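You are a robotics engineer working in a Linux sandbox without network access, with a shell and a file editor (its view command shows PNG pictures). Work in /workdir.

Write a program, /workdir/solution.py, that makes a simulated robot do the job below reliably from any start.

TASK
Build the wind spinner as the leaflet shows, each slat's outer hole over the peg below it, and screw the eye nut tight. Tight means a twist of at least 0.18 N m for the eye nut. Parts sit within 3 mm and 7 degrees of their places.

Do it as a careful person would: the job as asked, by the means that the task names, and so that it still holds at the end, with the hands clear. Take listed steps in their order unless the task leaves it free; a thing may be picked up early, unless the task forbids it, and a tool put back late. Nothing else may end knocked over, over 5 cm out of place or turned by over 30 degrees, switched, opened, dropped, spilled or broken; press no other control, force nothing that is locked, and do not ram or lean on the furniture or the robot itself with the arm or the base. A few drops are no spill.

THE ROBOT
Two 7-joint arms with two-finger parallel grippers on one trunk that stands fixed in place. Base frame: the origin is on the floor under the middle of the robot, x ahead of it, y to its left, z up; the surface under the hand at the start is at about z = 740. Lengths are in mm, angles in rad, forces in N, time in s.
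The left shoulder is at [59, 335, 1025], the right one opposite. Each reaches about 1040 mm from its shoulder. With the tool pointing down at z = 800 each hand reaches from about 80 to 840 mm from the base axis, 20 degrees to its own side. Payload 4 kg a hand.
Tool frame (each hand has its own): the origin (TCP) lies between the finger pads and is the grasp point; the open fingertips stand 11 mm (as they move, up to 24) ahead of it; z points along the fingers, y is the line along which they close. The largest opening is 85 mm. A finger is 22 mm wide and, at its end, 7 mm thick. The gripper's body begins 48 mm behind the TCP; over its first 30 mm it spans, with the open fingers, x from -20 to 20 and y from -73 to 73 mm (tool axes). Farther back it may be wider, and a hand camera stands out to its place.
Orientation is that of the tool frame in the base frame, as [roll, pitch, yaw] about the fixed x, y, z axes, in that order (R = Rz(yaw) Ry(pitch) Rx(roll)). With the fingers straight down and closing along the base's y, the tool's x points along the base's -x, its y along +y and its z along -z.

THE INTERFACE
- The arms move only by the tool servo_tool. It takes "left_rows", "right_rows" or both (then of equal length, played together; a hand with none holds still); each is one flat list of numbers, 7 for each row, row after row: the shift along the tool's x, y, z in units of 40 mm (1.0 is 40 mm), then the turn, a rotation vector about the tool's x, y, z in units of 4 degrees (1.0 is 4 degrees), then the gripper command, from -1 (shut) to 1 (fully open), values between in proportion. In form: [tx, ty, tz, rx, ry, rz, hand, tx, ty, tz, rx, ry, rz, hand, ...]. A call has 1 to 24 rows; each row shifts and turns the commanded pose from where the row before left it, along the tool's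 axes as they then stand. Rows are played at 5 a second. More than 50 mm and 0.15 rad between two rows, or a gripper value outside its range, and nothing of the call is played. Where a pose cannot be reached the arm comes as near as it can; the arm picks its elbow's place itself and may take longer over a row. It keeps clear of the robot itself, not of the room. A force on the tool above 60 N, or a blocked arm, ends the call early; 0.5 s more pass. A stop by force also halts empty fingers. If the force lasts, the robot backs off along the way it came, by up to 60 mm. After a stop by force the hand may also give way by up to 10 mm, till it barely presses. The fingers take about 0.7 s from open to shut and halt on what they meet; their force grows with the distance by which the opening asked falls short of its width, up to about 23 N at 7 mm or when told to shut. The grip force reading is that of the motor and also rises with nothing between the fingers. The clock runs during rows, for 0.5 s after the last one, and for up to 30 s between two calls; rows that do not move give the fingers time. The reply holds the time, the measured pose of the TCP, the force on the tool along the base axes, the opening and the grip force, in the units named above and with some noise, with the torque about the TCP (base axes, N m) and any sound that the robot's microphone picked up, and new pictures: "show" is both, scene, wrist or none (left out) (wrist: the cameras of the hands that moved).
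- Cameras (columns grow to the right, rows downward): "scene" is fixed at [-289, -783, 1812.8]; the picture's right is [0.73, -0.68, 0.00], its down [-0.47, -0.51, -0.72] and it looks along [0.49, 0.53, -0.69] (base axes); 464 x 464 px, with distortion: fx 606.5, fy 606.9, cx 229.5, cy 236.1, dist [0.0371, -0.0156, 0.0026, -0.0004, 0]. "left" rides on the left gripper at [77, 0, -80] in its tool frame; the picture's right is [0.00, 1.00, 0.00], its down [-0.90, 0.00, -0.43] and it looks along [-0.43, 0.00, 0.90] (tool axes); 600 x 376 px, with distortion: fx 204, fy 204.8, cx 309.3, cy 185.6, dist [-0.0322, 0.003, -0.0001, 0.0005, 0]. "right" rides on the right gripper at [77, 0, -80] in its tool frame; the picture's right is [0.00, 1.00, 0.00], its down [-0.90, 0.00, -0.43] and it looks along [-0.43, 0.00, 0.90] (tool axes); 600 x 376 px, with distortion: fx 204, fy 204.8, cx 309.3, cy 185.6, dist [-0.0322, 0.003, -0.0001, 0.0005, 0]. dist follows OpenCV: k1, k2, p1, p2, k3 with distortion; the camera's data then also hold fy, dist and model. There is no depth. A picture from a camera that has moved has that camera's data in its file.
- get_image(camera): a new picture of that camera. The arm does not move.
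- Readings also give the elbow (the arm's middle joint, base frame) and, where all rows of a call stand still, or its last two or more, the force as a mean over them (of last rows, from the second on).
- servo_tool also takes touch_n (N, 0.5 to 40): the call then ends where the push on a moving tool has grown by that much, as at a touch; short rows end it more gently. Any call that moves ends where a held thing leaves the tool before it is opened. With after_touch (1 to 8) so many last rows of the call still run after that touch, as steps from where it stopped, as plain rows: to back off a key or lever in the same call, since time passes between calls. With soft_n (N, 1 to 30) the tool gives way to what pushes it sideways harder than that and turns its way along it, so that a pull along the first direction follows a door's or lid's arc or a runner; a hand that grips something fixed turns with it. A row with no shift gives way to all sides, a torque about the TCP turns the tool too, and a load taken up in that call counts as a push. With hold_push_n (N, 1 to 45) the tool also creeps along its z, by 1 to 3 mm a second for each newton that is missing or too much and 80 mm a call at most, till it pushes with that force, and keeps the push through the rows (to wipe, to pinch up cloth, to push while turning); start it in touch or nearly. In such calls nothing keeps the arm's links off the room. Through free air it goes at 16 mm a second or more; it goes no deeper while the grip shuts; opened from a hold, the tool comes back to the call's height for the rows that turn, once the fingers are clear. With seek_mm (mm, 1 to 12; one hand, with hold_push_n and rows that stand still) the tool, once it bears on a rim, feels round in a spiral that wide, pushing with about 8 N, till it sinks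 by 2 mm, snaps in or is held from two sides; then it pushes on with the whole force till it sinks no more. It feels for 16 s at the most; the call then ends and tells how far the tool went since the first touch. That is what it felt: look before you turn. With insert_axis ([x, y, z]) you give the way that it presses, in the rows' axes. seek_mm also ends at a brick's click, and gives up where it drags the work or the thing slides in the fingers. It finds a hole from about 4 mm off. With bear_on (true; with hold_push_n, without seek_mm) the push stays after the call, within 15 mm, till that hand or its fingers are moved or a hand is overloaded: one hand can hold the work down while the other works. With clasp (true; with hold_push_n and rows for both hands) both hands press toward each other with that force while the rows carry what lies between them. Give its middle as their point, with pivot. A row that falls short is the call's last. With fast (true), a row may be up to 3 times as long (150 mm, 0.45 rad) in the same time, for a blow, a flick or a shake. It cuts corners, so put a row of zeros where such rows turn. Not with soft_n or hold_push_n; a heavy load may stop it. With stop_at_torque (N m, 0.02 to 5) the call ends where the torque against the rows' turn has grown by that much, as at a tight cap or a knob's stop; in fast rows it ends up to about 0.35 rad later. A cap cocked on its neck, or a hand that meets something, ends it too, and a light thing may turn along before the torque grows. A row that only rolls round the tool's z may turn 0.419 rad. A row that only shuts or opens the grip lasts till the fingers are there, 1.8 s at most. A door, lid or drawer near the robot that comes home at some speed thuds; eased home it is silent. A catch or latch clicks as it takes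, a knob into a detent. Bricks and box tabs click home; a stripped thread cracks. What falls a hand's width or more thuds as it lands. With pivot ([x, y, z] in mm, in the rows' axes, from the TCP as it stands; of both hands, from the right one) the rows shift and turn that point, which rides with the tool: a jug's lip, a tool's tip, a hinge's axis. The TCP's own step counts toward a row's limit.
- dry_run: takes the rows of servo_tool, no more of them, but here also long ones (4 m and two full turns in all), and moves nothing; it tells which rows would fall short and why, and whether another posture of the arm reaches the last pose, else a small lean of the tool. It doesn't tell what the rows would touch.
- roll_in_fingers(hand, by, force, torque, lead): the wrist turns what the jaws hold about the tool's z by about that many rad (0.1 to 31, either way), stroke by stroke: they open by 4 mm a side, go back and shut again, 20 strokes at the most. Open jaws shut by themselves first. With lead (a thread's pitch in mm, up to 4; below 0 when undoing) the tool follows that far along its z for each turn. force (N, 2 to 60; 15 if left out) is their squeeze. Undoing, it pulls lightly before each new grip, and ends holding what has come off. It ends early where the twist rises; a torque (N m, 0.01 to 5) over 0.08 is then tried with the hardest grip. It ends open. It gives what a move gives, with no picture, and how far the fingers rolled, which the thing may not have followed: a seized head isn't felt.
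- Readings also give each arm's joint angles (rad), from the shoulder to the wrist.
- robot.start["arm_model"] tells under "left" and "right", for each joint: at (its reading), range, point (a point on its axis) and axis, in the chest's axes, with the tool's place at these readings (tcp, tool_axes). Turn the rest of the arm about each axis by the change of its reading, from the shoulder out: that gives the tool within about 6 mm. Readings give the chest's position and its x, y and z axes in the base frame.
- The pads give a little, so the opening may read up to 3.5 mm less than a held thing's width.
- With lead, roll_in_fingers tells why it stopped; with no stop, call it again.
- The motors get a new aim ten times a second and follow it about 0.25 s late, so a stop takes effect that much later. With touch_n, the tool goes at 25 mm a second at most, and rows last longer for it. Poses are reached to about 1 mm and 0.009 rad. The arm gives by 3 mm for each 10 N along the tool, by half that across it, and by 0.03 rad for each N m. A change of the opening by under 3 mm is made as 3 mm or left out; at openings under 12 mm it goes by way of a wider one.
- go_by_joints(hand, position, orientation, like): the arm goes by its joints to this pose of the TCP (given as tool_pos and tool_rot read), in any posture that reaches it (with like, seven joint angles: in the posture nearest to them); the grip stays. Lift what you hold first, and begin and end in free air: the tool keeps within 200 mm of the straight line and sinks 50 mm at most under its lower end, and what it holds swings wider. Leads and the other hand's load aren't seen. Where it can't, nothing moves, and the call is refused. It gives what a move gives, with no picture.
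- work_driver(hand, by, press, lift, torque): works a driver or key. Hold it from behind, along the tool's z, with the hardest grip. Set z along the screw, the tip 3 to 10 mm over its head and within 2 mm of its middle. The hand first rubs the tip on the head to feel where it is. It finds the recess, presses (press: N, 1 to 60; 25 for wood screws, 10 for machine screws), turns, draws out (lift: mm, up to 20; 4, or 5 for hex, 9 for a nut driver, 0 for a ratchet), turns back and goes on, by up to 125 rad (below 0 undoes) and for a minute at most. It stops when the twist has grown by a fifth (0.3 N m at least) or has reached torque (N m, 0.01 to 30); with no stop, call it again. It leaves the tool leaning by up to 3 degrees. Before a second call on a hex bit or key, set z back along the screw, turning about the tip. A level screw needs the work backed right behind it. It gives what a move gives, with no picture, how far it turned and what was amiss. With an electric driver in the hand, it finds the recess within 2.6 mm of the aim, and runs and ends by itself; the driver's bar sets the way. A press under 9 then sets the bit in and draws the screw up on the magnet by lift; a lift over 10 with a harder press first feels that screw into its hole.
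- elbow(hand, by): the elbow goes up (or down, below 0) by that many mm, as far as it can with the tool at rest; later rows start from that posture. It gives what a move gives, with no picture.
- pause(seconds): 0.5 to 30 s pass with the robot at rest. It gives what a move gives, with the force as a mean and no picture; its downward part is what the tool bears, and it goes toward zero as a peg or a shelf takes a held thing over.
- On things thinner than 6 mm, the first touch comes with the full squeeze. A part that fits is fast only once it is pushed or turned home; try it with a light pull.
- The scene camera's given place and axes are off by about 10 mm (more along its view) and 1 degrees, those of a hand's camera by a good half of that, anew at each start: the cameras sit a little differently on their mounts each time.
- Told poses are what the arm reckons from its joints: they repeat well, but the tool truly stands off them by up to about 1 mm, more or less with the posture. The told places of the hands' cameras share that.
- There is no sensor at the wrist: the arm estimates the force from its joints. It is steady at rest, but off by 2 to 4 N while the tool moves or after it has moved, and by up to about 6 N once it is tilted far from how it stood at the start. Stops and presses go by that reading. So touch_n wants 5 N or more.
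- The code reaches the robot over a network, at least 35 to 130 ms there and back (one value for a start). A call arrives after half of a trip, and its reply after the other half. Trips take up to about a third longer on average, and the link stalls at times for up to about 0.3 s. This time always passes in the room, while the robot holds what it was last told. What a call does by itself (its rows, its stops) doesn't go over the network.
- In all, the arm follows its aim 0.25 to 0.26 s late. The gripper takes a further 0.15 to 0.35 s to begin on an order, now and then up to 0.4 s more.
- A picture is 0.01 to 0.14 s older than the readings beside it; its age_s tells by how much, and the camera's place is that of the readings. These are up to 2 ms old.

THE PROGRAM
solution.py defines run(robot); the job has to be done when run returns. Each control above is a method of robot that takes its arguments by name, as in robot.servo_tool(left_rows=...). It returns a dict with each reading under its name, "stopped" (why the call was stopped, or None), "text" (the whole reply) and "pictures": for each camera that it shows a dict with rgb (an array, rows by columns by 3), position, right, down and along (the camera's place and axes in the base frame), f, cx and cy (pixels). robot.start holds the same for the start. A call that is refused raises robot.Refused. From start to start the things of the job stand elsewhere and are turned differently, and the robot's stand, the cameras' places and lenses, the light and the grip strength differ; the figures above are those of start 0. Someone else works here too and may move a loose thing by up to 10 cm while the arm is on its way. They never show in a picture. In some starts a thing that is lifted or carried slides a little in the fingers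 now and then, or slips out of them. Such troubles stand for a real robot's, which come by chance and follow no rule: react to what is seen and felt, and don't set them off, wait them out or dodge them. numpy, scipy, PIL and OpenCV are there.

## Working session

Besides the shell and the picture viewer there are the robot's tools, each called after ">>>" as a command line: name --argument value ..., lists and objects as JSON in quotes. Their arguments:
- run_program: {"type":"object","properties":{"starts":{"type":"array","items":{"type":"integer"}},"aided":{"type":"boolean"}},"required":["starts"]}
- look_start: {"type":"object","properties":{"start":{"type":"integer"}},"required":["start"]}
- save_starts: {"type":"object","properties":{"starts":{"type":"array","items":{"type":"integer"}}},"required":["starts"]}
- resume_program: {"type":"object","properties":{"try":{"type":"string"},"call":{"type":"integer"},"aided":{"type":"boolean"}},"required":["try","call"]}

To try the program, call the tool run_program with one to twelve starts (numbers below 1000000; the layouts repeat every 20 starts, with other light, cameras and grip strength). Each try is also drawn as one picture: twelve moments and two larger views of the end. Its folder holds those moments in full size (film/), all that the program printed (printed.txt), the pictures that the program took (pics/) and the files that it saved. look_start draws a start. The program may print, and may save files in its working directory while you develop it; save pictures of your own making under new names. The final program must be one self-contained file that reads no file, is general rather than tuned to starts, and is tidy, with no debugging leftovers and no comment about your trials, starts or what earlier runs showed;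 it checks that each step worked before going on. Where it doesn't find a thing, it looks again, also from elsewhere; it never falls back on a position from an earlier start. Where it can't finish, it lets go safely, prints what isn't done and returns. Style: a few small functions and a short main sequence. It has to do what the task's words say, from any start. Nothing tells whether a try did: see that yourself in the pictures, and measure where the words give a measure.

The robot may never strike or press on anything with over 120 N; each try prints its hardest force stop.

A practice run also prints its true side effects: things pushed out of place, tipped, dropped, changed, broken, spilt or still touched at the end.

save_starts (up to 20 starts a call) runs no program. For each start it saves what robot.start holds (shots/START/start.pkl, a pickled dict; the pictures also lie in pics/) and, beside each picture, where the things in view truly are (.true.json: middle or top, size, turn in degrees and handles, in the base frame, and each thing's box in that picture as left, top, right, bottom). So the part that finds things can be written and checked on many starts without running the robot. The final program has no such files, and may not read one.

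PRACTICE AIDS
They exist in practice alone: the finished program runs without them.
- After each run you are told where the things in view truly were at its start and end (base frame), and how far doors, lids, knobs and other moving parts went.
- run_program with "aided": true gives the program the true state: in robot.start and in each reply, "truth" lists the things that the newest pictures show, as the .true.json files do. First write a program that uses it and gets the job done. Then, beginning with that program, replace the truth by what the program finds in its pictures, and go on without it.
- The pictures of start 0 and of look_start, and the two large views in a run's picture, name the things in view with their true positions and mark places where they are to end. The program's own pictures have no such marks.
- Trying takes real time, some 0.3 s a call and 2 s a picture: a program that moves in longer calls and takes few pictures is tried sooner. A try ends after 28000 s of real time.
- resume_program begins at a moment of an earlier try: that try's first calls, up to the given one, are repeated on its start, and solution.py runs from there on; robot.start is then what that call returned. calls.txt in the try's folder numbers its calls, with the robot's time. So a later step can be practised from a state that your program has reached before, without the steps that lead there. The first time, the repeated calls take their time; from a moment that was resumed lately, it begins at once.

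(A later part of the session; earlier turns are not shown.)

```bash
cd /workdir && cat src/a_geom.py src/b_parts.py
```

```text
"""Builds the wind spinner: ten slats and a bead threaded on the rod, then the eye nut screwed tight.

Lengths are in mm, angles in degrees, poses are 4 x 4 matrices in the base frame.
"""
import collections
import functools
import itertools

import cv2
import numpy as np
from scipy.spatial.transform import Rotation

inv, norm = np.linalg.inv, np.linalg.norm


# ---------------------------------------------------------------- geometry

def pose(place=(0, 0, 0), axes=np.eye(3)):
    T = np.eye(4)
    T[:3, :3], T[:3, 3] = axes, place
    return T


def shift(x=0, y=0, z=0):
    return pose((x, y, z))


def raised(T, height):
    return shift(z=height) @ T


def rotation(vector):
    return cv2.Rodrigues(np.array(vector, float))[0]


def turn(axes, *angles):
    """Turns about the moving axes, one after the other."""
    turns = [rotation(np.eye(3)['xyz'.index(axis)] * np.radians(angle)) for axis, angle in zip(axes, angles)]
    return pose(axes=functools.reduce(np.matmul, turns))


def apply(T, points):
    return np.asarray(points, float) @ T[:3, :3].T + T[:3, 3]


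def unit(v):
    return v / (norm(v, axis=-1, keepdims=True) + 1e-12)


def wrap(angle):
    return (angle + 180) % 360 - 180


def heading(v):
    return np.degrees(np.arctan2(v[1], v[0]))


def tilt(T):
    return np.degrees(np.arccos(np.clip(T[2, 2], -1, 1)))


def level(T):
    """The same place and heading, standing upright."""
    return pose(T[:3, 3]) @ turn('z', heading(T[:, 0]))


def offset(A, B):
    """Shift and rotation vector (rad) that take pose A to pose B, along the base axes."""
    return np.r_[B[:3, 3] - A[:3, 3], Rotation.from_matrix(B[:3, :3] @ A[:3, :3].T).as_rotvec()]


def moved(T, step):
    return pose(T[:3, 3] + step[:3], rotation(step[3:]) @ T[:3, :3])


def between(A, B, count):
    return [moved(A, step) for step in np.linspace(0, offset(A, B), count)]


def tool(yaw=0, lean=0):
    """Fingers down. At yaw 0 the hand's camera looks toward +x; lean swings the fingertips that way."""
    return turn('zy', yaw, 180 - lean)


def pointing_down(T):
    return moved(T, np.r_[0, 0, 0, Rotation.align_vectors([0, 0, -1], T[:3, 2])[0].as_rotvec()])


def grid(xs, ys, zs):
    return np.stack(np.meshgrid(xs, ys, zs, indexing='ij'), -1).reshape(-1, 3)


def box(low, high, T=np.eye(4)):
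    """A solid box as (pose of its middle, half sizes)."""
    low, high = np.array(low, float), np.array(high, float)
    return T @ pose((low + high) / 2), (high - low) / 2


def disc_boxes(radius, height, T):
    corner = np.array([0.98, 0.39, 0]) * radius
    return [box(-corner, corner + [0, 0, height], T @ turn('z', angle)) for angle in (0, 45, 90, 135)]


def grown(boxes, margin):
    return [(T, half + margin) for T, half in boxes]


def clearance(boxes, others):
    """The least gap between two sets of boxes along a separating axis, up to 40; not above zero where they overlap."""
    (A, a), (B, b) = (map(np.array, zip(*group)) for group in (boxes, others))
    u, v, apart = A[:, :3, :3].swapaxes(1, 2), B[:, :3, :3].swapaxes(1, 2), B[:, :3, 3] - A[:, None, :3, 3]
    i, j = np.nonzero((abs(apart) - a[:, None] @ abs(u) - (b[:, None] @ abs(v))[:, 0]).max(2) < 40)
    u, v = u[i], v[j]
    axes = np.hstack([u, v, unit(np.cross(u[:, :, None], v[:, None])).reshape(-1, 9, 3)]).swapaxes(1, 2)
    gaps = abs(apart[i, j, None] @ axes) - a[i, None] @ abs(u @ axes) - b[j, None] @ abs(v @ axes)
    return gaps.max((1, 2)).min(initial=40)


def hidden(points, eye, boxes):
    """Which of the points lie behind one of the boxes as seen from the eye."""
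    blocked = np.zeros(len(points), bool)
    for T, half in boxes:
        start, ray = (eye - T[:3, 3]) @ T[:3, :3], T[:3, :3].T @ (points - eye).T + 1e-9
        a, b = (-half - start)[:, None] / ray, (half - start)[:, None] / ray
        enter, leave = np.minimum(a, b).max(0), np.maximum(a, b).min(0)
        blocked |= (enter < leave) & (enter < 0.985) & (leave > 0)
    return blocked


def tip_reach(opening):
    """How far the fingertips stand ahead of the TCP."""
    return np.sqrt(57.15 ** 2 - (opening / 2 - 5) ** 2) - 32.1


@functools.cache
def finger_boxes(opening):
    tip, w = tip_reach(opening), opening / 2
    steps = [(11, w, w + 7.5, tip - 15, tip), (11, w, w + 12, tip - 38, tip - 15),
             (19, w - 4, w + 27, tip - 55, tip - 38), (20, 12, max(62, w + 31), -90, tip - 55)]
    return [box((-x, min(s * a, s * b), z0), (x, max(s * a, s * b), z1))
            for x, a, b, z0, z1 in steps for s in (1, -1)]


PALM = box((-23, -43, -90), (23, 43, -46))
HAND_BODY = [PALM, box((-43, -43, -140), (43, 43, -82)),
             box((-50, -50, -360), (50, 50, -137)), box((-56, -18, -118), (-30, 18, -79)),
             box((58, -19, -120), (102, 19, -77)), box((30, -51, -170), (88, 51, -134))]


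def hand_boxes(T, opening):
    return [(T @ middle, half) for middle, half in finger_boxes(opening) + HAND_BODY]


Grasp = collections.namedtuple('Grasp', 'pose width')       # the tool's pose in the part's frame


def pinch(T, width, lean=0):
    """A grasp along the y of T with the fingertips down to its origin."""
    return Grasp(T @ shift(z=11 * abs(np.sin(np.radians(lean)))) @ tool(0, lean) @ shift(z=-tip_reach(width)), width)


# ---------------------------------------------------------------- the parts' shapes

ORDER = ['blue', 'green', 'yellow', 'orange', 'red', 'red', 'orange', 'yellow', 'green', 'blue', 'bead']
LENGTH = {'blue': 80, 'green': 105, 'yellow': 130, 'orange': 155, 'red': 180}
WIDTH, THICK = 28, 13               # of every slat
ARM, PEG_TURN, PEG_HIGH = 24, 200, 8    # outer hole and peg lie this far from the rod, and this far apart
FOOT_HIGH, ROD_HIGH, BEAD_HIGH = 22, 179, 18
RING_HIGH, RING_RADIUS, RING_TUBE = 27.5, 13.3, 3.2
TABLE_Z, BOARD_SIZE = 740, (800, 320, 15)

# hue and its tolerance, range of saturation, range of brightness; the grey board counts as neutral and 1
COLOURS = {'red': (2, 9, 0.42, 2, 0.15, 9), 'orange': (21, 8, 0.57, 2, 0.15, 9), 'yellow': (48, 9, 0.48, 2, 0.15, 9),
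           'green': (132, 35, 0.25, 2, 0.15, 9), 'blue': (218, 18, 0.33, 2, 0.15, 9),
           'nut': (43, 10, 0.46, 2, 0.15, 9), 'glint': (52, 13, 0.12, 2, 1.9, 9),
           'bead': (32, 9, 0.22, 0.6, 0.4, 9), 'peg': (32, 14, 0.2, 0.58, 0.5, 9),
           'board': (0, 200, -1, 0.2, 0.6, 1.5), 'foot': (0, 200, -1, 0.28, -1, 0.78)}


def edge_line(a, b, out, outline, spacing=4):
    """Samples of an edge, one per row: place, direction, outward side, whether it is outline."""
    a, b = np.array(a, float), np.array(b, float)
    count = int(np.clip(norm(b - a) / spacing, 3, 30))
    samples = np.full((count, 10), [*a, *unit(b - a), *out, outline])
    samples[:, :3] += np.arange(1, count + 1)[:, None] / (count + 1) * (b - a)
    return samples


def edge_arc(middle, radius, count, outline=False, start=0.0, span=2 * np.pi):
    a = start + (np.arange(count) + 0.5) / count * span
    out = np.c_[np.cos(a), np.sin(a), 0 * a]
    return np.c_[middle + radius * out, -np.sin(a), np.cos(a), 0 * a, out, np.full(count, outline)]


def box_edges(eye, low, high):
    """The edges that show. The far edge of a side seen at a grazing angle counts as outline only."""
    bounds, found = np.array([low, high], float), []
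    for i, j, si, sj in itertools.product(range(3), range(3), (0, 1), (0, 1)):
        if i < j:
            ends = bounds.copy()
            ends[:, i], ends[:, j] = bounds[si, i], bounds[sj, j]
            out = np.zeros(3)
            out[i], out[j] = 2 * si - 1, 2 * sj - 1
            facing = (out * unit(eye - ends.mean(0)))[[i, j]]
            if facing.max() > 0:
                outline = facing.min() <= 0
                edge = edge_line(*ends, out, outline)
                narrow = facing[np.argmin((bounds[1] - bounds[0])[[j, i]])]
                found.append(np.c_[edge, np.full(len(edge), not (0 < narrow < 0.3 and outline))])
    return np.vstack(found)


def cylinder_edges(eye, radius, low, high, count):
    near = np.arctan2(eye[1], eye[0])
    half = np.arccos(min(radius / norm(eye[:2]), 1))
    found = []
    for a in (near - half, near + half):
        out = np.array([np.cos(a), np.sin(a), 0])
        found.append(edge_line(radius * out + [0, 0, low], radius * out + [0, 0, high], out, True, 2.5))
    for z, face_shows, way in ((low, eye[2] < low, -1), (high, eye[2] > high, 1)):
        found.append(edge_arc([0, 0, z], radius, count, not face_shows, near - half, 2 * half))
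        if face_shows:
            found.append(edge_arc([0, 0, z], radius, count, True, near + half, 2 * np.pi - 2 * half))
        else:
            found[-1][:, 6:9] = [0, 0, way]
    return np.vstack(found)


def sharp(*edges):
    """Marks edge samples as fit for exact measuring."""
    edges = np.vstack(edges)
    return np.c_[edges, np.ones(len(edges))]


class Part:
    """A thing of known shape. The origin is the middle of its underside."""
    low = high = None
    length = 30

    def __init__(self, name, T):
        self.name, self.T = name, T

    def boxes(self):
        return [box(self.low, self.high, self.T)]

    def at(self, T):
        return type(self)(self.name, T)

    def edges(self, eye):
        return box_edges(eye, self.low, self.high)


class Board(Part):
    """The grey work board. Its origin is the middle of its top."""
    low, high = np.multiply(BOARD_SIZE, (-0.5, -0.5, -1)), np.multiply(BOARD_SIZE, (0.5, 0.5, 0))


class Slat(Part):
    """Its x points from the middle hole to the outer hole."""
    peg = apply(turn('z', PEG_TURN), [ARM, 0, THICK])

    def __init__(self, name, T):
        super().__init__(name, T)
        self.length = LENGTH[name]
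        self.low, self.high = (-self.length / 2, -WIDTH / 2, 0), (self.length / 2, WIDTH / 2, THICK)

    def boxes(self):
        return super().boxes() + [box(self.peg - [3, 3, 0], self.peg + [3, 3, PEG_HIGH], self.T)]

    def proper_grasps(self):
        """By the sides at the middle hole, leaning so that the rod passes the hand."""
        return [pinch(turn('z', end) @ shift(-2, 0, 1.5), WIDTH, lean) for end in (0, 180) for lean in (30, 20, 0)]

    def other_grasps(self):
        """By the sides or faces anywhere along it, by the peg, or by the ends."""
        places = [along for along in (0, 20, -20, 45, -45, 70, -70) if abs(along) < self.length / 2 - 15]
        ways = [(0, -4, 0), (0, -4, 30), (0, -4, -30), (0, -1, 0), (0, 2, 0), (12, -1, 0), (-12, -1, 0)]
        middle, grasps = shift(z=THICK / 2), []
        for side, end, along, (roll, z, lean) in itertools.product(range(0, 360, 90), (0, 180), places, ways):
            T = middle @ turn('xz', side + roll, end) @ shift(along, 0, z)
            grasps.append(pinch(T, THICK if side % 180 else WIDTH, lean))
        for yaw, z in itertools.product(range(0, 360, 90), (1.5, 3)):
            grasps.append(pinch(pose(self.peg + [0, 0, z]) @ turn('z', yaw), 6))
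        for roll, yaw in itertools.product(range(0, 360, 20), (90, -90)) if self.length < 85 else ():
            grasps.append(pinch(middle @ turn('xz', roll, yaw) @ shift(z=-4), self.length))
        return grasps

    def edges(self, eye):
        z = THICK - 0.5 if eye[2] > THICK / 2 else 0.5
        holes = [edge_arc([x, 0, z], 3.35, 10) for x in (0, ARM)]
        edges = box_edges(eye, self.low, self.high)
        return np.vstack([edges, sharp(*holes)]) if abs(unit(eye)[2]) > 0.25 else edges


class Foot(Part):
    """The rod's foot. Its x points to the peg."""

    def boxes(self):
        return disc_boxes(40, FOOT_HIGH - 2, self.T)

    def edges(self, eye):
        return sharp(cylinder_edges(eye, 40, 0, 18, 24), edge_arc([ARM, 0, FOOT_HIGH + PEG_HIGH - 1], 2.7, 10))


class Rod(Part):
    """The rod by itself, with the foot's origin."""
    low, high = (-3, -3, 0), (3, 3, ROD_HIGH)

    def edges(self, eye):
        edges = cylinder_edges(eye, 3, ROD_HIGH - 75, ROD_HIGH - 2, 1)
        return sharp(edges[edges[:, 5] > 0.5])


class Bead(Part):
    def boxes(self):
        return disc_boxes(15, BEAD_HIGH, self.T)

    def proper_grasps(self):
        return [pinch(turn('z', yaw) @ shift(z=2.5), 30) for yaw in range(0, 360, 45)]

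    def other_grasps(self):
        ways = [(turn('zy', yaw, side) @ shift(z=-6), lean) for yaw in range(0, 360, 30)
                for side, lean in ((0, 0), (0, 30), (0, -30), (90, 0), (-90, 0))]
        return [pinch(shift(z=BEAD_HIGH / 2) @ T, 30, lean) for T, lean in ways]

    def edges(self, eye):
        side = cylinder_edges(eye, 14.9, 4, 14, 14)
        top = edge_arc([0, 0, BEAD_HIGH], 11, 28, True)
        rim = side[(side[:, 9] > 0) & ((side[:, 2] < 13.9) | (abs(unit(eye)[2]) > 0.75))]
        far = top[(top[:, :2] @ unit(eye[:2]) < -5) & (abs(unit(eye)[2]) < 0.65)]
        return sharp(rim, far, edge_arc([0, 0, BEAD_HIGH - 1 if eye[2] > 9 else 1], 3.3, 12))


class Nut(Part):
    """Its z is the thread's axis, toward the ring; the ring lies in the x-z plane."""

    def boxes(self):
        ring = [box((-16, -3, 18), (16, 3, 44), self.T), box((-11, -3, 13), (11, 3, 18), self.T)]
        return disc_boxes(11.8, 13, self.T) + ring

    def proper_grasps(self):
        return [pinch(turn('z', yaw) @ shift(z=16), 2 * RING_TUBE) for yaw in (0, 180)]

    def other_grasps(self):
        """By the ring's faces from above, or by the body from the side."""
        grasps = [pinch(turn('z', yaw) @ shift(z=23), 2 * RING_TUBE, lean) for yaw in (0, 180) for lean in (0, 25, -25)]
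        for side, yaw, (slant, z) in itertools.product((90, -90), (0, 180), ((75, 1.5), (90, 3), (110, 1), (130, -3))):
            grasps.append(pinch(shift(z=z) @ turn('zyz', side, slant, yaw) @ shift(z=-8), 23.5))
        return grasps

    @staticmethod
    def contains(points):
        x, y, z = np.moveaxis(points, -1, 0)
        body = (np.hypot(x, y) < 11.5) & (z > 0) & (z < 13)
        return body | (np.hypot(np.hypot(x, z - RING_HIGH) - RING_RADIUS, y) < RING_TUBE)

    def edges(self, eye):
        a = np.linspace(-0.8, np.pi + 0.8, 22)
        middle = np.c_[RING_RADIUS * np.cos(a), 0 * a, RING_HIGH + RING_RADIUS * np.sin(a)]
        along = np.c_[-np.sin(a), 0 * a, np.cos(a)]
        out = unit(np.cross(along, eye - middle))
        ring = [np.c_[middle + s * RING_TUBE * out, along, s * out, np.ones(len(a))] for s in (1, -1)]
        edges = np.vstack([cylinder_edges(eye, 11.8, 0, 13, 12), *ring])
        edges = edges[edges[:, 9] > 0]
        beside = edges[:, :3] + edges[:, 6:9]
        sight = beside[:, None] + np.arange(-30, 31, 2.0)[:, None] * unit(beside - eye)[:, None]
        return sharp(edges[~self.contains(sight).any(1)])


def boxes_of(parts):
    return [solid for part in parts for solid in part.boxes()]


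def new_part(name, T):
    return {'bead': Bead, 'nut': Nut}.get(name, Slat)(name, T)
```

```bash
cd /workdir && cat src/c_vision.py src/e_find.py
```

```text
# ---------------------------------------------------------------- pictures and model fitting

class View:
    """A picture of a hand's camera."""

    def __init__(self, picture, hand):
        self.hand, self.tool = hand, hand.pose
        self.cover = [(self.tool @ T, half + 1) for T, half in [*finger_boxes(float(hand.read('opening'))), PALM]]
        axes = Rotation.from_matrix(np.c_[picture['right'], picture['down'], picture['along']])
        self.told = pose(picture['position'], axes.as_matrix())
        self.lens = np.array([[picture['f'], 0, picture['cx']], [0, picture['fy'], picture['cy']], [0, 0, 1]])
        self.dist = np.array(picture['dist'], float)
        self.rgb = picture['rgb'].astype(np.float32)
        hand.grey = self.board_colour()
        self.rgb /= np.float32(hand.grey)
        self.hsv = cv2.cvtColor(cv2.GaussianBlur(self.rgb, (0, 0), 0.6), cv2.COLOR_RGB2HSV)
        self.masks = {}

    def board_colour(self):
        """How the grey board comes out in this picture."""
        points = self.hand.ground[self.shows(self.hand.ground)]
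        colours = self.sample(self.rgb, points).clip(1) if len(points) else np.zeros((0, 3))
        grey = self.hand.grey
        for within in (0.35, 0.15, 0.08):
            near = np.ptp(np.log(colours / grey), axis=1) < within
            grey = np.median(colours[near], 0) if near.sum() > 40 else grey
        return grey

    @property
    def camera(self):
        return self.told @ self.hand.mount

    @property
    def eye(self):
        return self.camera[:3, 3]

    def mask(self, name):
        """How much each pixel looks like the named part, 0 to 1."""
        if name not in self.masks:
            hue, within, least, most, darkest, brightest = COLOURS[name]
            h, s, v = cv2.split(self.hsv)
            margins = [(within - abs(wrap(h - hue))) / 5, (s - least) / 0.16, (most - s) / 0.16,
                       (v - darkest) / 0.1, (brightest - v) / 0.3]
            mask = np.prod([np.clip(margin + 0.5, 0, 1) for margin in margins], 0)
            self.masks[name] = np.maximum(mask, self.mask('glint')) if name == 'nut' else mask
        return self.masks[name]

    def pixels(self, points):
        local = apply(inv(self.camera), points)
        flat = np.clip(local[..., :2] / np.maximum(local[..., 2:], 1), -2, 2)
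        x, y = flat[..., 0], flat[..., 1]
        (k1, k2, p1, p2, k3), r = self.dist, x * x + y * y
        bulge = 1 + r * (k1 + r * (k2 + r * k3))
        bent = np.stack([x * bulge + 2 * p1 * x * y + p2 * (r + 2 * x * x),
                         y * bulge + 2 * p2 * x * y + p1 * (r + 2 * y * y)], -1)
        return bent * self.lens[[0, 1], [0, 1]] + self.lens[:2, 2]

    def shows(self, points, covers=()):
        at = self.pixels(points)
        inside = ((at > 4) & (at < np.array(self.rgb.shape[1::-1]) - 5)).all(1)
        return inside & ~hidden(points, self.eye, [*self.cover, *covers])

    def weights(self, points, covers=()):
        """How well the points show: best from near and from straight above."""
        sight = self.eye - points
        return self.shows(points, covers) * (300 * sight[:, 2] / (sight ** 2).sum(1)) ** 2

    def sample(self, image, points):
        return read_pixels(image, self.pixels(points))


def read_pixels(image, at):
    grid = np.float32(at if at.ndim == 3 else at[None])
    values = cv2.remap(image, grid, None, cv2.INTER_CUBIC, borderMode=cv2.BORDER_REPLICATE)
    return values if at.ndim == 3 else values[0]


def find_edges(image, at, across, reach):
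    """Distance in pixels along 'across' to the nearest strong edge, NaN where there is none.

    In a mask the edge must lead from inside to outside; in a colour picture any change counts.
    """
    steps = np.arange(-reach - 1.5, reach + 1.6, 0.5)
    line = at[:, None] + steps[:, None] * across[:, None]
    profile = sum(read_pixels(image, line + a * across[:, None, ::-1] * [1, -1]) for a in (-0.8, 0, 0.8)) / 3
    change = profile[:, :-3] - profile[:, 3:]
    change, least = (norm(change, axis=2), 0.09) if image.ndim == 3 else (change, 0.12)
    steps = (steps[4:-1] + steps[1:-4]) / 2
    before, here, after = change[:, :-2], change[:, 1:-1], change[:, 2:]
    peaks = here * (here >= after) * (here > before) * (here > least)
    best = np.arange(len(at)), np.argmax(peaks * np.exp(-0.5 * (steps / reach) ** 2), 1)
    bend = np.minimum(before[best] - 2 * here[best] + after[best], -1e-6)
    return np.where(peaks[best] > 0, steps[best[1]] + 0.25 * (before[best] - after[best]) / bend, np.nan)


def measure(part, view, reach, covers=()):
    """Edge samples of the part in the view: their places, pixels per mm of shift, and misses in pixels.

    A wide search follows the outline of the part's colour, a narrow one all of its edges.
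    """
    edges = part.edges(apply(inv(part.T), view.eye))
    by_colour = reach > 3 and part.name in (*ORDER, 'nut')
    edges = edges[edges[:, 9 if by_colour else 10] > 0]
    points = apply(part.T, edges[:, :3])
    shown = view.shows(points, covers)
    if shown.sum() < 10 or norm(points[0] - view.eye) > 620:
        return np.zeros((0, 3)), np.zeros((0, 3)), np.zeros(0)
    edges, points = edges[shown], points[shown]
    at = view.pixels(points)
    slope = np.stack([view.pixels(points + 0.1 * e) - at for e in np.eye(3)], -1) * 10
    along, out = (np.einsum('nij,nj->ni', slope, edges[:, k:k + 3] @ part.T[:3, :3].T) for k in (3, 6))
    across = unit(along[:, ::-1] * [1, -1])
    across *= np.where((across * out).sum(1) < 0, -1, 1)[:, None]
    miss = find_edges(view.mask(part.name) if by_colour else view.rgb, at, across, reach)
    return points, np.einsum('ni,nij->nj', across, slope), miss


FREE, FLAT = (20, 20, 20, 20, 20, 20), (20, 20, 0.01, 0.01, 0.01, 20)
COARSE, FINE = (12, 9, 6, 4, 4), (3, 2.5, 2, 1.5, 1.5)


def fit(parts, views, reaches, slack=FREE, axes=np.eye(3), covers=(), calibrate=False):
    """Moves the parts (and the cameras on their mounts) till the edges in the views agree with them.

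    slack says how far (mm, degrees) a part may stray from its present pose along and about the axes.
    """
    hands = list({view.hand.name: view.hand for view in views}.values()) if calibrate else []
    things, frame = len(parts) + len(hands), np.kron(np.eye(2), axes)
    stiff = [frame @ np.diag((np.array(s) * np.repeat([1, np.pi / 180], 3)) ** -2.0) @ frame.T
             for s in [slack] * len(parts) + [(6, 6, 6, 0.8, 0.8, 0.8)] * len(hands)]
    prior = np.einsum('ab,aij->aibj', np.eye(things), stiff).reshape(6 * things, -1)
    homes = [part.T for part in parts]
    for reach in reaches:
        slopes, misses = [np.zeros((0, 6 * things))], [np.zeros(0)]
        for (k, part), view in itertools.product(enumerate(parts), views):
            points, slope, miss = measure(part, view, reach, covers)
            rows = np.zeros((len(points), things, 6))
            rows[:, k] = np.c_[slope, np.cross(points - part.T[:3, 3], slope)]
            if calibrate:
                own = np.kron(np.eye(2), view.told[:3, :3])
                rows[:, len(parts) + hands.index(view.hand)] = -np.c_[slope, np.cross(points - view.eye, slope)] @ own
            slopes.append(rows[np.isfinite(miss)].reshape(-1, 6 * things))
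            misses.append(miss[np.isfinite(miss)])
        strayed = np.concatenate([offset(home, part.T) for home, part in zip(homes, parts)]
                                 + [offset(np.eye(4), hand.mount) for hand in hands])
        step = robust_step(np.vstack(slopes), np.concatenate(misses), prior, strayed, reach).reshape(-1, 6)
        for part, change in zip(parts, step):
            part.T = moved(part.T, change)
        for hand, change in zip(hands, step[len(parts):]):
            hand.mount = moved(hand.mount, change)


def robust_step(slopes, misses, prior, strayed, reach):
    """A least squares step that pays little heed to stray edges."""
    step = np.zeros(len(prior))
    for spread in reach * np.array([0.8, 0.5, 0.3, 0.25]):
        weighted = slopes.T / (1 + ((misses - slopes @ step) / spread) ** 2) / (0.5 * reach) ** 2
        step = np.linalg.solve(weighted @ slopes + prior, weighted @ misses - prior @ strayed)
    return step


def agreement(part, views, covers=()):
    """The share of the part's edges that the views show just where its pose puts them."""
    miss = np.concatenate([[]] + [measure(part, view, 2, covers)[2] for view in views])
    return float((abs(miss) < 0.8).mean()) if len(miss) else 0.0


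def votes(name, points, views, covers=(), doubt=0.05):
    """How far the views agree that the points have the named colour, 0 to 1."""
    weights = [view.weights(points, covers) for view in views]
    return sum(w * view.sample(view.mask(name), points) for w, view in zip(weights, views)) / (sum(weights) + doubt)


def best_views(place, views, count=6):
    return sorted(views, key=lambda view: -view.weights(place[None])[0])[:count]


# ---------------------------------------------------------------- finding the parts

class TopView:
    """What a set of views shows on a level plane."""
    CELL = 4
    XS, YS = np.arange(120, 840, CELL), np.arange(-720, 720, CELL)

    def __init__(self, views, z, covers=()):
        self.views, self.covers, self.points = views, covers, grid(self.XS, self.YS, z)
        self.shape = len(self.XS), len(self.YS)
        self.pixels = [view.pixels(self.points).reshape(*self.shape, 2) for view in views]
        weights = np.array([view.weights(self.points, covers).reshape(self.shape) for view in views])
        self.weights = weights / (weights.sum(0) + 0.05)
        self.allowed = np.ones(self.shape, bool)

    def within(self, boxes, margin):
        inside = np.zeros(len(self.points), bool)
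        for T, half in boxes:
            inside |= (abs((self.points - T[:3, 3]) @ T[:3, :3]) < half + [margin, margin, 30]).all(1)
        return inside.reshape(self.shape)

    def patches(self, name, length, width, headings, least, count=1):
        """The poses of the best patches of that colour: rectangles, or discs if square. They score 1 at most."""
        seen = sum(w * read_pixels(view.mask(name), at) for w, view, at in zip(self.weights, self.views, self.pixels))
        reach = int(np.hypot(length, width) / 2 + 14) // self.CELL
        cells = grid(*[np.arange(-reach, reach + 1) * self.CELL] * 2, 0)
        scores = []
        for angle in headings:
            x, y, _ = abs(apply(turn('z', -angle), cells)).T
            out = np.hypot(x, y) - width / 2 if length == width else np.maximum(x - length / 2, y - width / 2)
            inside, around = out < 0, (out > 3) & (out < 12)
            kernel = (inside / inside.sum() - around / around.sum()).reshape(2 * reach + 1, -1)
            scores.append((cv2.filter2D(seen * self.allowed, -1, kernel) * self.allowed).ravel())
        angles, scores, found = np.array(headings)[np.argmax(scores, 0)], np.max(scores, 0), []
        while len(found) < count and scores.max() > least:
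            cell = scores.argmax()
            found.append(pose(self.points[cell]) @ turn('z', angles[cell]))
            scores[norm(self.points - self.points[cell], axis=1) < max(length / 4, 25) / (1 + (count > 5))] = 0
        return found


def best_fit(guesses, views, covers, reaches=COARSE + FINE, slack=FREE, enough=0.85):
    """Fits one guess after the other, and returns the part that agrees best with the views."""
    best, most = None, 0.45
    for part in guesses:
        near = best_views(part.T[:3, 3], views)
        fit([part], near, reaches, slack, covers=covers)
        score = agreement(part, near, covers)
        if score > most:
            best, most = part, score
        if score > enough:
            break
    return best


def has_colour(part, views, covers):
    """Whether the part's colour shows just inside its outline."""
    seen = []
    for view in best_views(part.T[:3, 3], views):
        edges = part.edges(apply(inv(part.T), view.eye))
        points = apply(part.T, (edges[:, :3] - 2 * edges[:, 6:9])[edges[:, 9] > 0])
        seen += [*view.sample(view.mask(part.name), points)[view.shows(points, covers)]]
    return bool(seen) and np.mean(seen) > 0.4


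def find_held(part, view):
    """Measures a part between the pads, along which it may have slid or swung."""
    best, most = None, 0.45
    for x, z, angle, reaches in [(0, 0, 0, FINE), (0, 0, 0, COARSE + FINE), *SLIDES]:
        guess = part.at(view.tool @ shift(x, 0, z) @ turn('y', angle) @ inv(view.tool) @ part.T)
        fit([guess], [view], reaches, (3, 0.5, 3, 1, 5, 1), view.tool[:3, :3])
        score = agreement(guess, [view])
        if score > most:
            best, most = guess, score + 0.03
        if score > 0.8:
            break
    return best


SLIDES = [(x, z, angle, COARSE[2:] + FINE) for x, z, angle in
          [(5, 0, 0), (-5, 0, 0), (0, 5, 0), (0, -5, 0), (0, 0, 8), (0, 0, -8), (10, 0, 0), (-10, 0, 0)]]


def orient(slat, views):
    """Turns the slat's model end for end or face for face, to where the views show the peg and the outer hole."""
    def evidence(T):
        total = 0.5 * (tilt(T) < 8)     # a slat seldom lies flat with its peg down
        for view in views:
            eye = apply(inv(T), view.eye)
            face = THICK if eye[2] > THICK / 2 else 0
            spots = apply(T, [slat.peg + [0, 0, 4], [ARM, 0, face], [-ARM / 2, 4, face], [ARM / 2, 0, face]])
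            weights = view.weights(spots, slat.at(T).boxes()[:1])
            peg, hole, *paint = view.sample(view.rgb, spots).clip(0.01)
            total += weights[0] * (min(norm(peg - paint[0]) / norm(paint[0]) / 0.25, 1) - 0.4)
            total += weights[1] * abs(unit(eye)[2]) ** 2 * (0.8 - hole.max() / paint[1].max())
        return total
    flips = [np.eye(4)] + [shift(z=THICK / 2) @ turn(axis, 180) @ shift(z=-THICK / 2) for axis in 'xyz']
    slat.ev = [evidence(slat.T @ flip) for flip in flips]
    slat.T = max((slat.T @ flip for flip in flips), key=evidence)


def slat_guesses(name, top, count):
    return [Slat(name, T @ shift(z=-THICK / 2)) for T in top.patches(name, LENGTH[name], WIDTH, range(0, 180, 6), 0.25, count)]


def find_slat(name, top):
    rolls = [shift(z=THICK / 2 - sink) @ turn('x', roll) @ shift(z=-THICK / 2)
             for roll, sink in ((0, 0), (0, 15), (35, 10), (-35, 10), (90, 0))]
    guesses = (guess.at(guess.T @ roll) for guess in slat_guesses(name, top, 3) for roll in rolls)
    slat = best_fit(guesses, top.views, top.covers)
    if slat:
        orient(slat, best_views(slat.T[:3, 3], top.views))
    return slat


def find_bead(name, top):
    ways = [np.eye(4), shift(z=-15)] + [turn('zx', angle, 90) @ shift(y=6) for angle in range(0, 180, 30)]
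    guesses = (Bead(name, T @ way @ shift(z=-BEAD_HIGH / 2))
               for T in top.patches(name, 30, 30, [0], 0.2, 3) for way in ways)
    return best_fit(guesses, top.views, top.covers, COARSE[2:] + FINE, enough=0.65)


def find_nut(name, top):
    guesses = (nut_near(T[:3, 3], top) for T in top.patches(name, 28, 28, [0], 0.12, 3))
    return best_fit(guesses, top.views, top.covers, (), enough=0.55)


def nut_near(place, top):
    """Tries the nut's shape in all the ways it can lie against the votes in the space around the place."""
    views, steps = best_views(place, top.views), np.arange(-45, 46, 3)
    space = grid(steps, steps, steps)
    filled = votes('nut', place + space, views, top.covers).reshape([len(steps)] * 3)
    solid, shifts = space[Nut.contains(space / 2)] / 2, space[(abs(space) <= 15).all(1)]
    guesses = []
    for angle, lean in itertools.product(range(0, 360, 20), (0, 107, 132)):
        lying = turn('zx', angle, lean) @ shift(z=-18)
        cells = np.round((apply(lying, solid[::23])[None] + shifts[:, None] + 45) / 3).astype(int).clip(0, 30)
        scores = filled[tuple(np.moveaxis(cells, 2, 0))].mean(1)
        guesses.append(Nut('nut', pose(place + shifts[scores.argmax()]) @ lying))

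    def overlap(nut):
        total = 0
        for view in views:
            at = np.unique(view.pixels(apply(nut.T, solid)).round() @ [1, 1j])
            total += (read_pixels(view.mask('nut'), np.c_[at.real, at.imag]) - 0.35).sum() * norm(view.eye - place)
        return total
    guesses = sorted(guesses, key=overlap)[-5:]
    for nut in guesses:
        fit([nut], views, COARSE[2:] + FINE, covers=top.covers)
    return max(guesses, key=overlap)


def find_foot(views, board):
    top = TopView(views, board.T[2, 3] + 19)
    top.allowed = top.within(board.boxes(), 0)
    guesses = (Foot('foot', raised(T, -19)) for T in top.patches('foot', 80, 80, [0], 0.1, 30))
    foot = best_fit(guesses, views, (), COARSE[2:] + FINE, FLAT, enough=0.72)
    if foot:
        views = best_views(foot.T[:3, 3], views)
        around = edge_arc([0, 0, FOOT_HIGH + PEG_HIGH - 2], ARM, 120)[:, :3]
        seen = np.maximum(votes('peg', apply(foot.T, around), views) - 0.2, 0)
        foot.T = foot.T @ turn('z', heading(seen @ around))
        fit([foot], views, FINE, FLAT)
        return foot if seen.any() else None


def find_board(views):
    """Finds the board, and on the way learns from the slats how the cameras sit on their mounts."""
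    top = TopView(views, TABLE_Z + BOARD_SIZE[2] + 9)
    slats = []
    for name in ORDER[:-1]:
        top.allowed = ~top.within(boxes_of(slats), 5)
        slats += slat_guesses(name, top, 1)
    fit(slats, views, COARSE + FINE, calibrate=True)
    slats = [slat for slat in slats if agreement(slat, views) > 0.6]
    if len(slats) < 5:
        return None
    for slat in slats:
        orient(slat, best_views(slat.T[:3, 3], views))
    fit(slats, views, FINE[2:], calibrate=True)
    top = TopView(views, np.median([slat.T[2, 3] for slat in slats]))
    for T in top.patches('board', *BOARD_SIZE[:2], np.arange(-105, -74, 1.5), 0.1):
        board = Board('board', T)
        fit([board], views, COARSE[2:] + FINE, FLAT, covers=grown(boxes_of(slats), 4))
        return board


def lay_flat(part, views, heights, covers):
    """Sets the model flat on one of the surfaces if the views agree with that as well."""
    for z in heights:
        if tilt(part.T) < 12 and abs(part.T[2, 3] - z) < 4:
            flat = part.at(raised(level(part.T), z - part.T[2, 3]))
            fit([flat], views, FINE, FLAT, covers=covers)
            if agreement(flat, views, covers) > agreement(part, views, covers) - 0.15:
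                part.T = flat.T
```

```bash
cd /workdir && cat src/f_bench.py src/g_plan.py
```

```text
# ---------------------------------------------------------------- the bench

# place, yaw, lean and roll of the left hand for a look around; the right hand mirrors them
LOOKS = [(330, 250, 1000, 0, -25, 0), (400, 200, 1060, 10, -5, 20), (430, 260, 1000, 60, -25, -15),
         (430, 330, 995, 110, -10, -15), (470, 250, 1000, 175, -25, 0), (380, 220, 995, 215, 5, 15),
         (400, 120, 1000, 260, -20, 0)]
VANTAGES = [(0, 0), (20, 130), (30, -130)]      # shifts of those looks, to look again from elsewhere


class Bench:
    """The hands, and what is known of the things before them."""

    def __init__(self, robot):
        self.hands = [Hand(robot, name) for name in ('left', 'right')]
        self.board = self.foot = self.rod = None
        self.loose, self.stack = [], []

    def other(self, hand):
        return self.hands[hand is self.hands[0]]

    def needed(self):
        return [*ORDER, 'nut'][len(self.stack):]

    def spinner(self):
        return [self.foot, self.rod, *self.stack]

    def leaflet(self):
        """It leans back from behind the board."""
        if not self.board:
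            return box((650, -400, 0), (1000, 400, 1010))
        back = self.board.T @ shift(0, BOARD_SIZE[1] / 2 + 3, -BOARD_SIZE[2]) @ turn('x', -27)
        return box((-232, 0, 0), (232, 120, 302), back)

    def covers(self):
        return [*self.board.boxes(), self.leaflet(), *boxes_of(self.spinner())]

    def obstacles(self, part):
        """All that a hand must miss on its way to the part."""
        table = box((0, -1000, 0), (1100, 1000, self.board.T[2, 3] - BOARD_SIZE[2]))
        others = boxes_of(other for other in self.loose if other is not part)
        return [table, *grown(self.board.boxes(), [2, 2, 0]), *self.covers()[1:], *grown(others, 2)]

    def planned(self):
        """The parts still needed, each where it belongs. A slat's outer hole goes over the peg below it."""
        T, parts = self.foot.T @ shift(z=FOOT_HIGH), []
        for k, name in enumerate([*ORDER, 'nut']):
            if k < len(self.stack):
                T = pose(T[:3, 3], self.stack[k].T[:3, :3])
            else:
                parts.append(new_part(name, pose([*self.rod.T[:2, 3], T[2, 3]], T[:3, :3])))
            T = T @ shift(z=BEAD_HIGH if name == 'bead' else THICK) @ turn('z', PEG_TURN)
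        return parts

    def on_rod(self, T):
        return norm(T[:2, 3] - self.rod.T[:2, 3]) < 6

    def over_rod(self, T, gap):
        return raised(T, self.foot.T[2, 3] + ROD_HIGH + gap - T[2, 3])

    def travel(self, hand, goal, *then):
        """Takes the hand to the pose, high over everything on the table."""
        airspace = [box((0, -1000, 0), (1100, 1000, TABLE_Z + BOARD_SIZE[2] + ROD_HIGH + 3)), self.leaflet()]
        other = self.other(hand)
        return hand.fly(goal, airspace + other.boxes(other.aim), then)

    def park(self, hand):
        rest = shift(380, hand.side * 520, 1060) @ tool(hand.side * 120)
        if norm(offset(hand.aim, rest)[:3]) > 10 and not self.travel(hand, rest):
            raise Halt(f'the {hand.name} hand cannot get out of the way')

    def look_around(self, dx, dy):
        views = []
        for hand in self.hands:
            self.park(self.other(hand))
            hand.gap, s = 85, hand.side
            for x, y, z, yaw, lean, roll in LOOKS:
                if self.travel(hand, shift(x + dx, s * (y + dy), z) @ tool(s * yaw, lean) @ turn('x', s * roll)):
                    views.append(hand.look())
        return views

    def survey(self):
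        """Finds everything anew, looking from further places until the next part is among it."""
        views = []
        for vantage in VANTAGES:
            views += self.look_around(*vantage)
            if self.find_all(views) and len(self.loose) == len(self.needed()):
                return
        if not self.find_all(views) or self.needed()[0] not in [part.name for part in self.loose]:
            raise Halt(f'the spinner or the next part ({self.needed()[0]}) is not to be seen')

    def find_all(self, views):
        self.board = self.board or find_board(views)
        if not (self.board and self.find_spinner(views)):
            return False
        z = self.board.T[2, 3]
        for hand in self.hands:
            hand.ground = apply(self.board.T, grid(range(-390, 391, 8), range(-150, 151, 8), 0))
        top, self.loose = TopView(views, z + 9, self.covers()), []
        for name in self.needed():
            top.allowed = ~top.within(boxes_of(self.loose), 5)
            part = {'bead': find_bead, 'nut': find_nut}.get(name, find_slat)(name, top)
            if part:
                lay_flat(part, best_views(part.T[:3, 3], views), (z, z - BOARD_SIZE[2]), top.covers)
                self.loose.append(part)
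        return True

    def inspect(self, views):
        """Looks for the next part on the rod. It joins the stack if it sits right, else it counts as loose."""
        seat = self.planned()[0]
        guesses = (seat.at(raised(seat.T, z) @ turn('z', angle))
                   for z, angle in [(0, 0)] + [(PEG_HIGH, angle) for angle in (0, 12, -12, 30, -30)])
        part = best_fit(guesses, views, self.covers(), COARSE[2:] + FINE, (2, 2, 5, 2, 2, 10), enough=0.7)
        if not (part and self.on_rod(part.T) and part.T[2, 3] > seat.T[2, 3] - 4 and has_colour(part, views, self.covers())):
            return False
        if part.name in LENGTH and (part.T[2, 3] > seat.T[2, 3] + 3 or abs(heading((inv(seat.T) @ part.T)[:, 0])) > 5):
            self.loose.append(part)
        else:
            part.T = pose(seat.T[:3, 3], level(part.T)[:3, :3])
            self.stack.append(part)
        return True

    def find_spinner(self, views):
        """Finds the foot, or follows the spinner by its top slat."""
        if not self.stack:
            self.foot = find_foot(views, self.board)
            self.rod = self.foot and Rod('rod', self.foot.T)
            return bool(self.foot)
        old = self.stack[:len(ORDER) - 1][-1]
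        if self.follow(views):
            return True
        new = find_slat(old.name, TopView(views, old.T[2, 3] + 9))
        if new and abs(new.T[2, 3] - old.T[2, 3]) < 4 and tilt(new.T) < 12:
            self.move_spinner(old.T, new.T)
            return self.follow(views)

    def move_spinner(self, old, new):
        motion = raised(level(new), old[2, 3] - new[2, 3]) @ inv(level(old))
        for part in self.spinner():
            part.T = motion @ part.T

    def follow(self, views, covers=()):
        """Measures the spinner's top part and the rod's end. Tells whether they are about where they were."""
        old = self.stack[-1] if self.stack else self.foot
        views, new = best_views(old.T[:3, 3], views), old.at(old.T)
        covers = [*covers, *self.rod.boxes()]
        fit([new], views, COARSE[2:] + FINE, (5, 5, 1, 0.02, 0.02, 5), covers=covers)
        if agreement(new, views, covers) < 0.5:
            return False
        self.move_spinner(old.T, new.T)
        self.rod.T = raised(new.T, self.foot.T[2, 3] - new.T[2, 3])
        fit([self.rod], views, (5, 4) + FINE, (1, 1, 0.01, 0.01, 0.01, 0.01), covers=covers[:-1] + boxes_of(self.stack))
        return True


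# ---------------------------------------------------------------- planning

CRUISE, HOVER = 990, 70     # a hand comes in at this height, and looks at a part from this far back

Access = collections.namedtuple('Access', 'rating hand grasp T opening entry lift')


def access(bench, hand, part, T, grasp, later=()):
    """How the hand gets to the part at pose T and away with it, also if the later boxes stand. None if it cannot."""
    at = T @ grasp.pose
    if at[2, 2] > -0.55 or at[1, 3] * hand.side < -250:
        return None
    hover = at @ shift(z=-HOVER)
    entry = raised(hover, max(CRUISE - hover[2, 3], 0))
    entry = entry if hand.arm.room(entry) > -0.5 else pointing_down(entry)
    lift = bench.over_rod(T, 25) @ grasp.pose if bench.on_rod(T) else raised(at, 40)
    room = hand.arm.room(at, lift, *between(hover, entry, 3))
    if room < -0.5:
        return None
    way_out = between(at, lift, 7) + between(lift, entry, 7)
    tall = [*bench.rod.boxes(), *boxes_of(bench.stack), *later]
    if not bench.on_rod(T) and clearance(boxes_of(part.at(P @ inv(grasp.pose)) for P in way_out), tall) < 3:
        return None
    carrying = [solid for P in way_out for solid in hand_boxes(P, grasp.width)]
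    for spare in (8, 5, 3):
        opening = min(grasp.width + 2 * spare, 85)
        boxes = [solid for P in between(at, hover, 4) + between(hover, entry, 5) for solid in hand_boxes(P, opening)]
        if clearance(boxes + carrying, [*bench.obstacles(part), *later]) > 0.3:
            air = min(clearance(boxes, [bench.leaflet(), *tall]), 20)
            rating = room + (opening - grasp.width) / 8 + air / 20 + at[1, 3] * hand.side / 500 - at[2, 2]
            return Access(rating, hand, grasp, T, opening, entry, lift)


def best(options):
    return max(filter(None, options), key=lambda option: option.rating, default=None)


def seat_access(bench, hand, part, grasp):
    """The best way to the part's place on the rod. Bead and nut may take any heading there."""
    seat = next(planned.T for planned in bench.planned() if planned.name == part.name)
    return best(access(bench, hand, part, raised(seat, 1.5) @ turn('z', angle), grasp)
                for angle in range(0, 360, 360 if part.name in LENGTH else 45))


def direct_picks(bench, part, T, later=()):
    """The ways to take the part at pose T so that it can go on the rod."""
    for hand, grasp in itertools.product(bench.hands, part.proper_grasps()):
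        pick = access(bench, hand, part, T, grasp, later)
        seat = pick and seat_access(bench, hand, part, grasp)
        if seat:
            yield pick._replace(rating=pick.rating + seat.rating)


def from_above(grasp):
    return grasp.pose[2, 2] < -0.8


def any_pick(bench, part, later=()):
    """The best way to take the part so that it can be laid down upright, by this hand or the other, or None."""
    picks = [access(bench, hand, part, part.T, grasp, later) for hand in bench.hands for grasp in part.other_grasps()]
    picks = sorted(filter(None, picks), key=lambda pick: pick.rating + 3 * from_above(pick.grasp) + grip_rating(part, pick.grasp))
    return next((pick for pick in picks[::-1] if from_above(pick.grasp) or meeting(bench, pick.hand, part, pick.grasp)), None)


def grip_rating(part, grasp):
    """Grasps are the surer the nearer the fingertips come to the part's middle."""
    middle = np.mean([T[:3, 3] for T, _ in part.at(np.eye(4)).boxes()[:1]], 0)
    x, _, z = apply(inv(grasp.pose), middle)
    return min(tip_reach(grasp.width) - z, 4) / 4 - abs(x) / 40


def meeting(bench, giver, part, grasp):
    """Where the hands can meet in the air, and the taker's grasp from above: (the part's pose, grasp), or None."""
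    taker, options = bench.other(giver), []
    A = grasp.pose
    given = [solid for P in between(A, A @ shift(z=-HOVER), 4) for solid in hand_boxes(P, grasp.width + 16)]
    for other in filter(from_above, part.other_grasps()):
        B = other.pose
        if not -0.75 < A[:3, 2] @ B[:3, 2] < 0.5 or other.width == 6:
            continue
        taken = [solid for P in between(B, B @ shift(z=-HOVER), 4) for solid in hand_boxes(P, other.width + 16)]
        gap = clearance(given, taken)
        if gap < 3:
            continue
        up, across = -unit(A[:3, 2] + B[:3, 2]), unit(B[:3, 2] - A[:3, 2]) * giver.side
        frame = pose((A + B)[:3, 3] / 2, np.c_[np.cross(across, up), across, up])
        for pitch, y in itertools.product((0, 25, -25), (100, -100)):
            T = shift(470, y, CRUISE + 40) @ turn('y', pitch) @ inv(frame)
            room = min(hand.arm.room(T @ P, T @ P @ shift(z=-HOVER - 40)) for hand, P in ((giver, A), (taker, B)))
            if room > -0.3:
                rating = room + min(gap, 8) / 4 + grip_rating(part, other) - other.pose[2, 2]
                options.append((rating + abs(y - bench.rod.T[1, 3]) / 500, len(options), T, other))
    return max(options)[2:] if options else None


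def free_places(bench, hand):
    """Ways to lay the load down upright where it can be taken properly, however high the spinner has grown."""
    part, grasp = hand.load, Grasp(inv(hand.grip), hand.width)
    later = grown(boxes_of(bench.planned()[:-1]), 6)
    others = [*boxes_of(other for other in bench.loose if other is not part), *bench.foot.boxes(), bench.leaflet()]
    places = []
    for (x, y, _), angle in itertools.product(grid(range(-360, 361, 40), range(-120, 121, 40), 0), range(0, 360, 45)):
        T = bench.board.T @ shift(x, y) @ turn('z', angle)
        ends = [(x, y) + sign * part.length / 2 * turn('z', angle)[:2, 0] for sign in (1, -1)]
        if (np.abs(ends) < np.array(BOARD_SIZE[:2]) / 2 - 20).all():
            far = norm(T[:2, 3] - (450, hand.side * 220))
            places.append((min(clearance(part.at(T).boxes(), others), 35) - far / 15, len(places), T))
    for _, _, T in sorted(places, reverse=True):
        way = clearance(part.at(T).boxes(), others) > 12 and access(bench, hand, part, raised(T, 3), grasp, later)
        if way and way.rating > 3 and any(direct_picks(bench, part, T, later)):
            yield way._replace(T=T)
```

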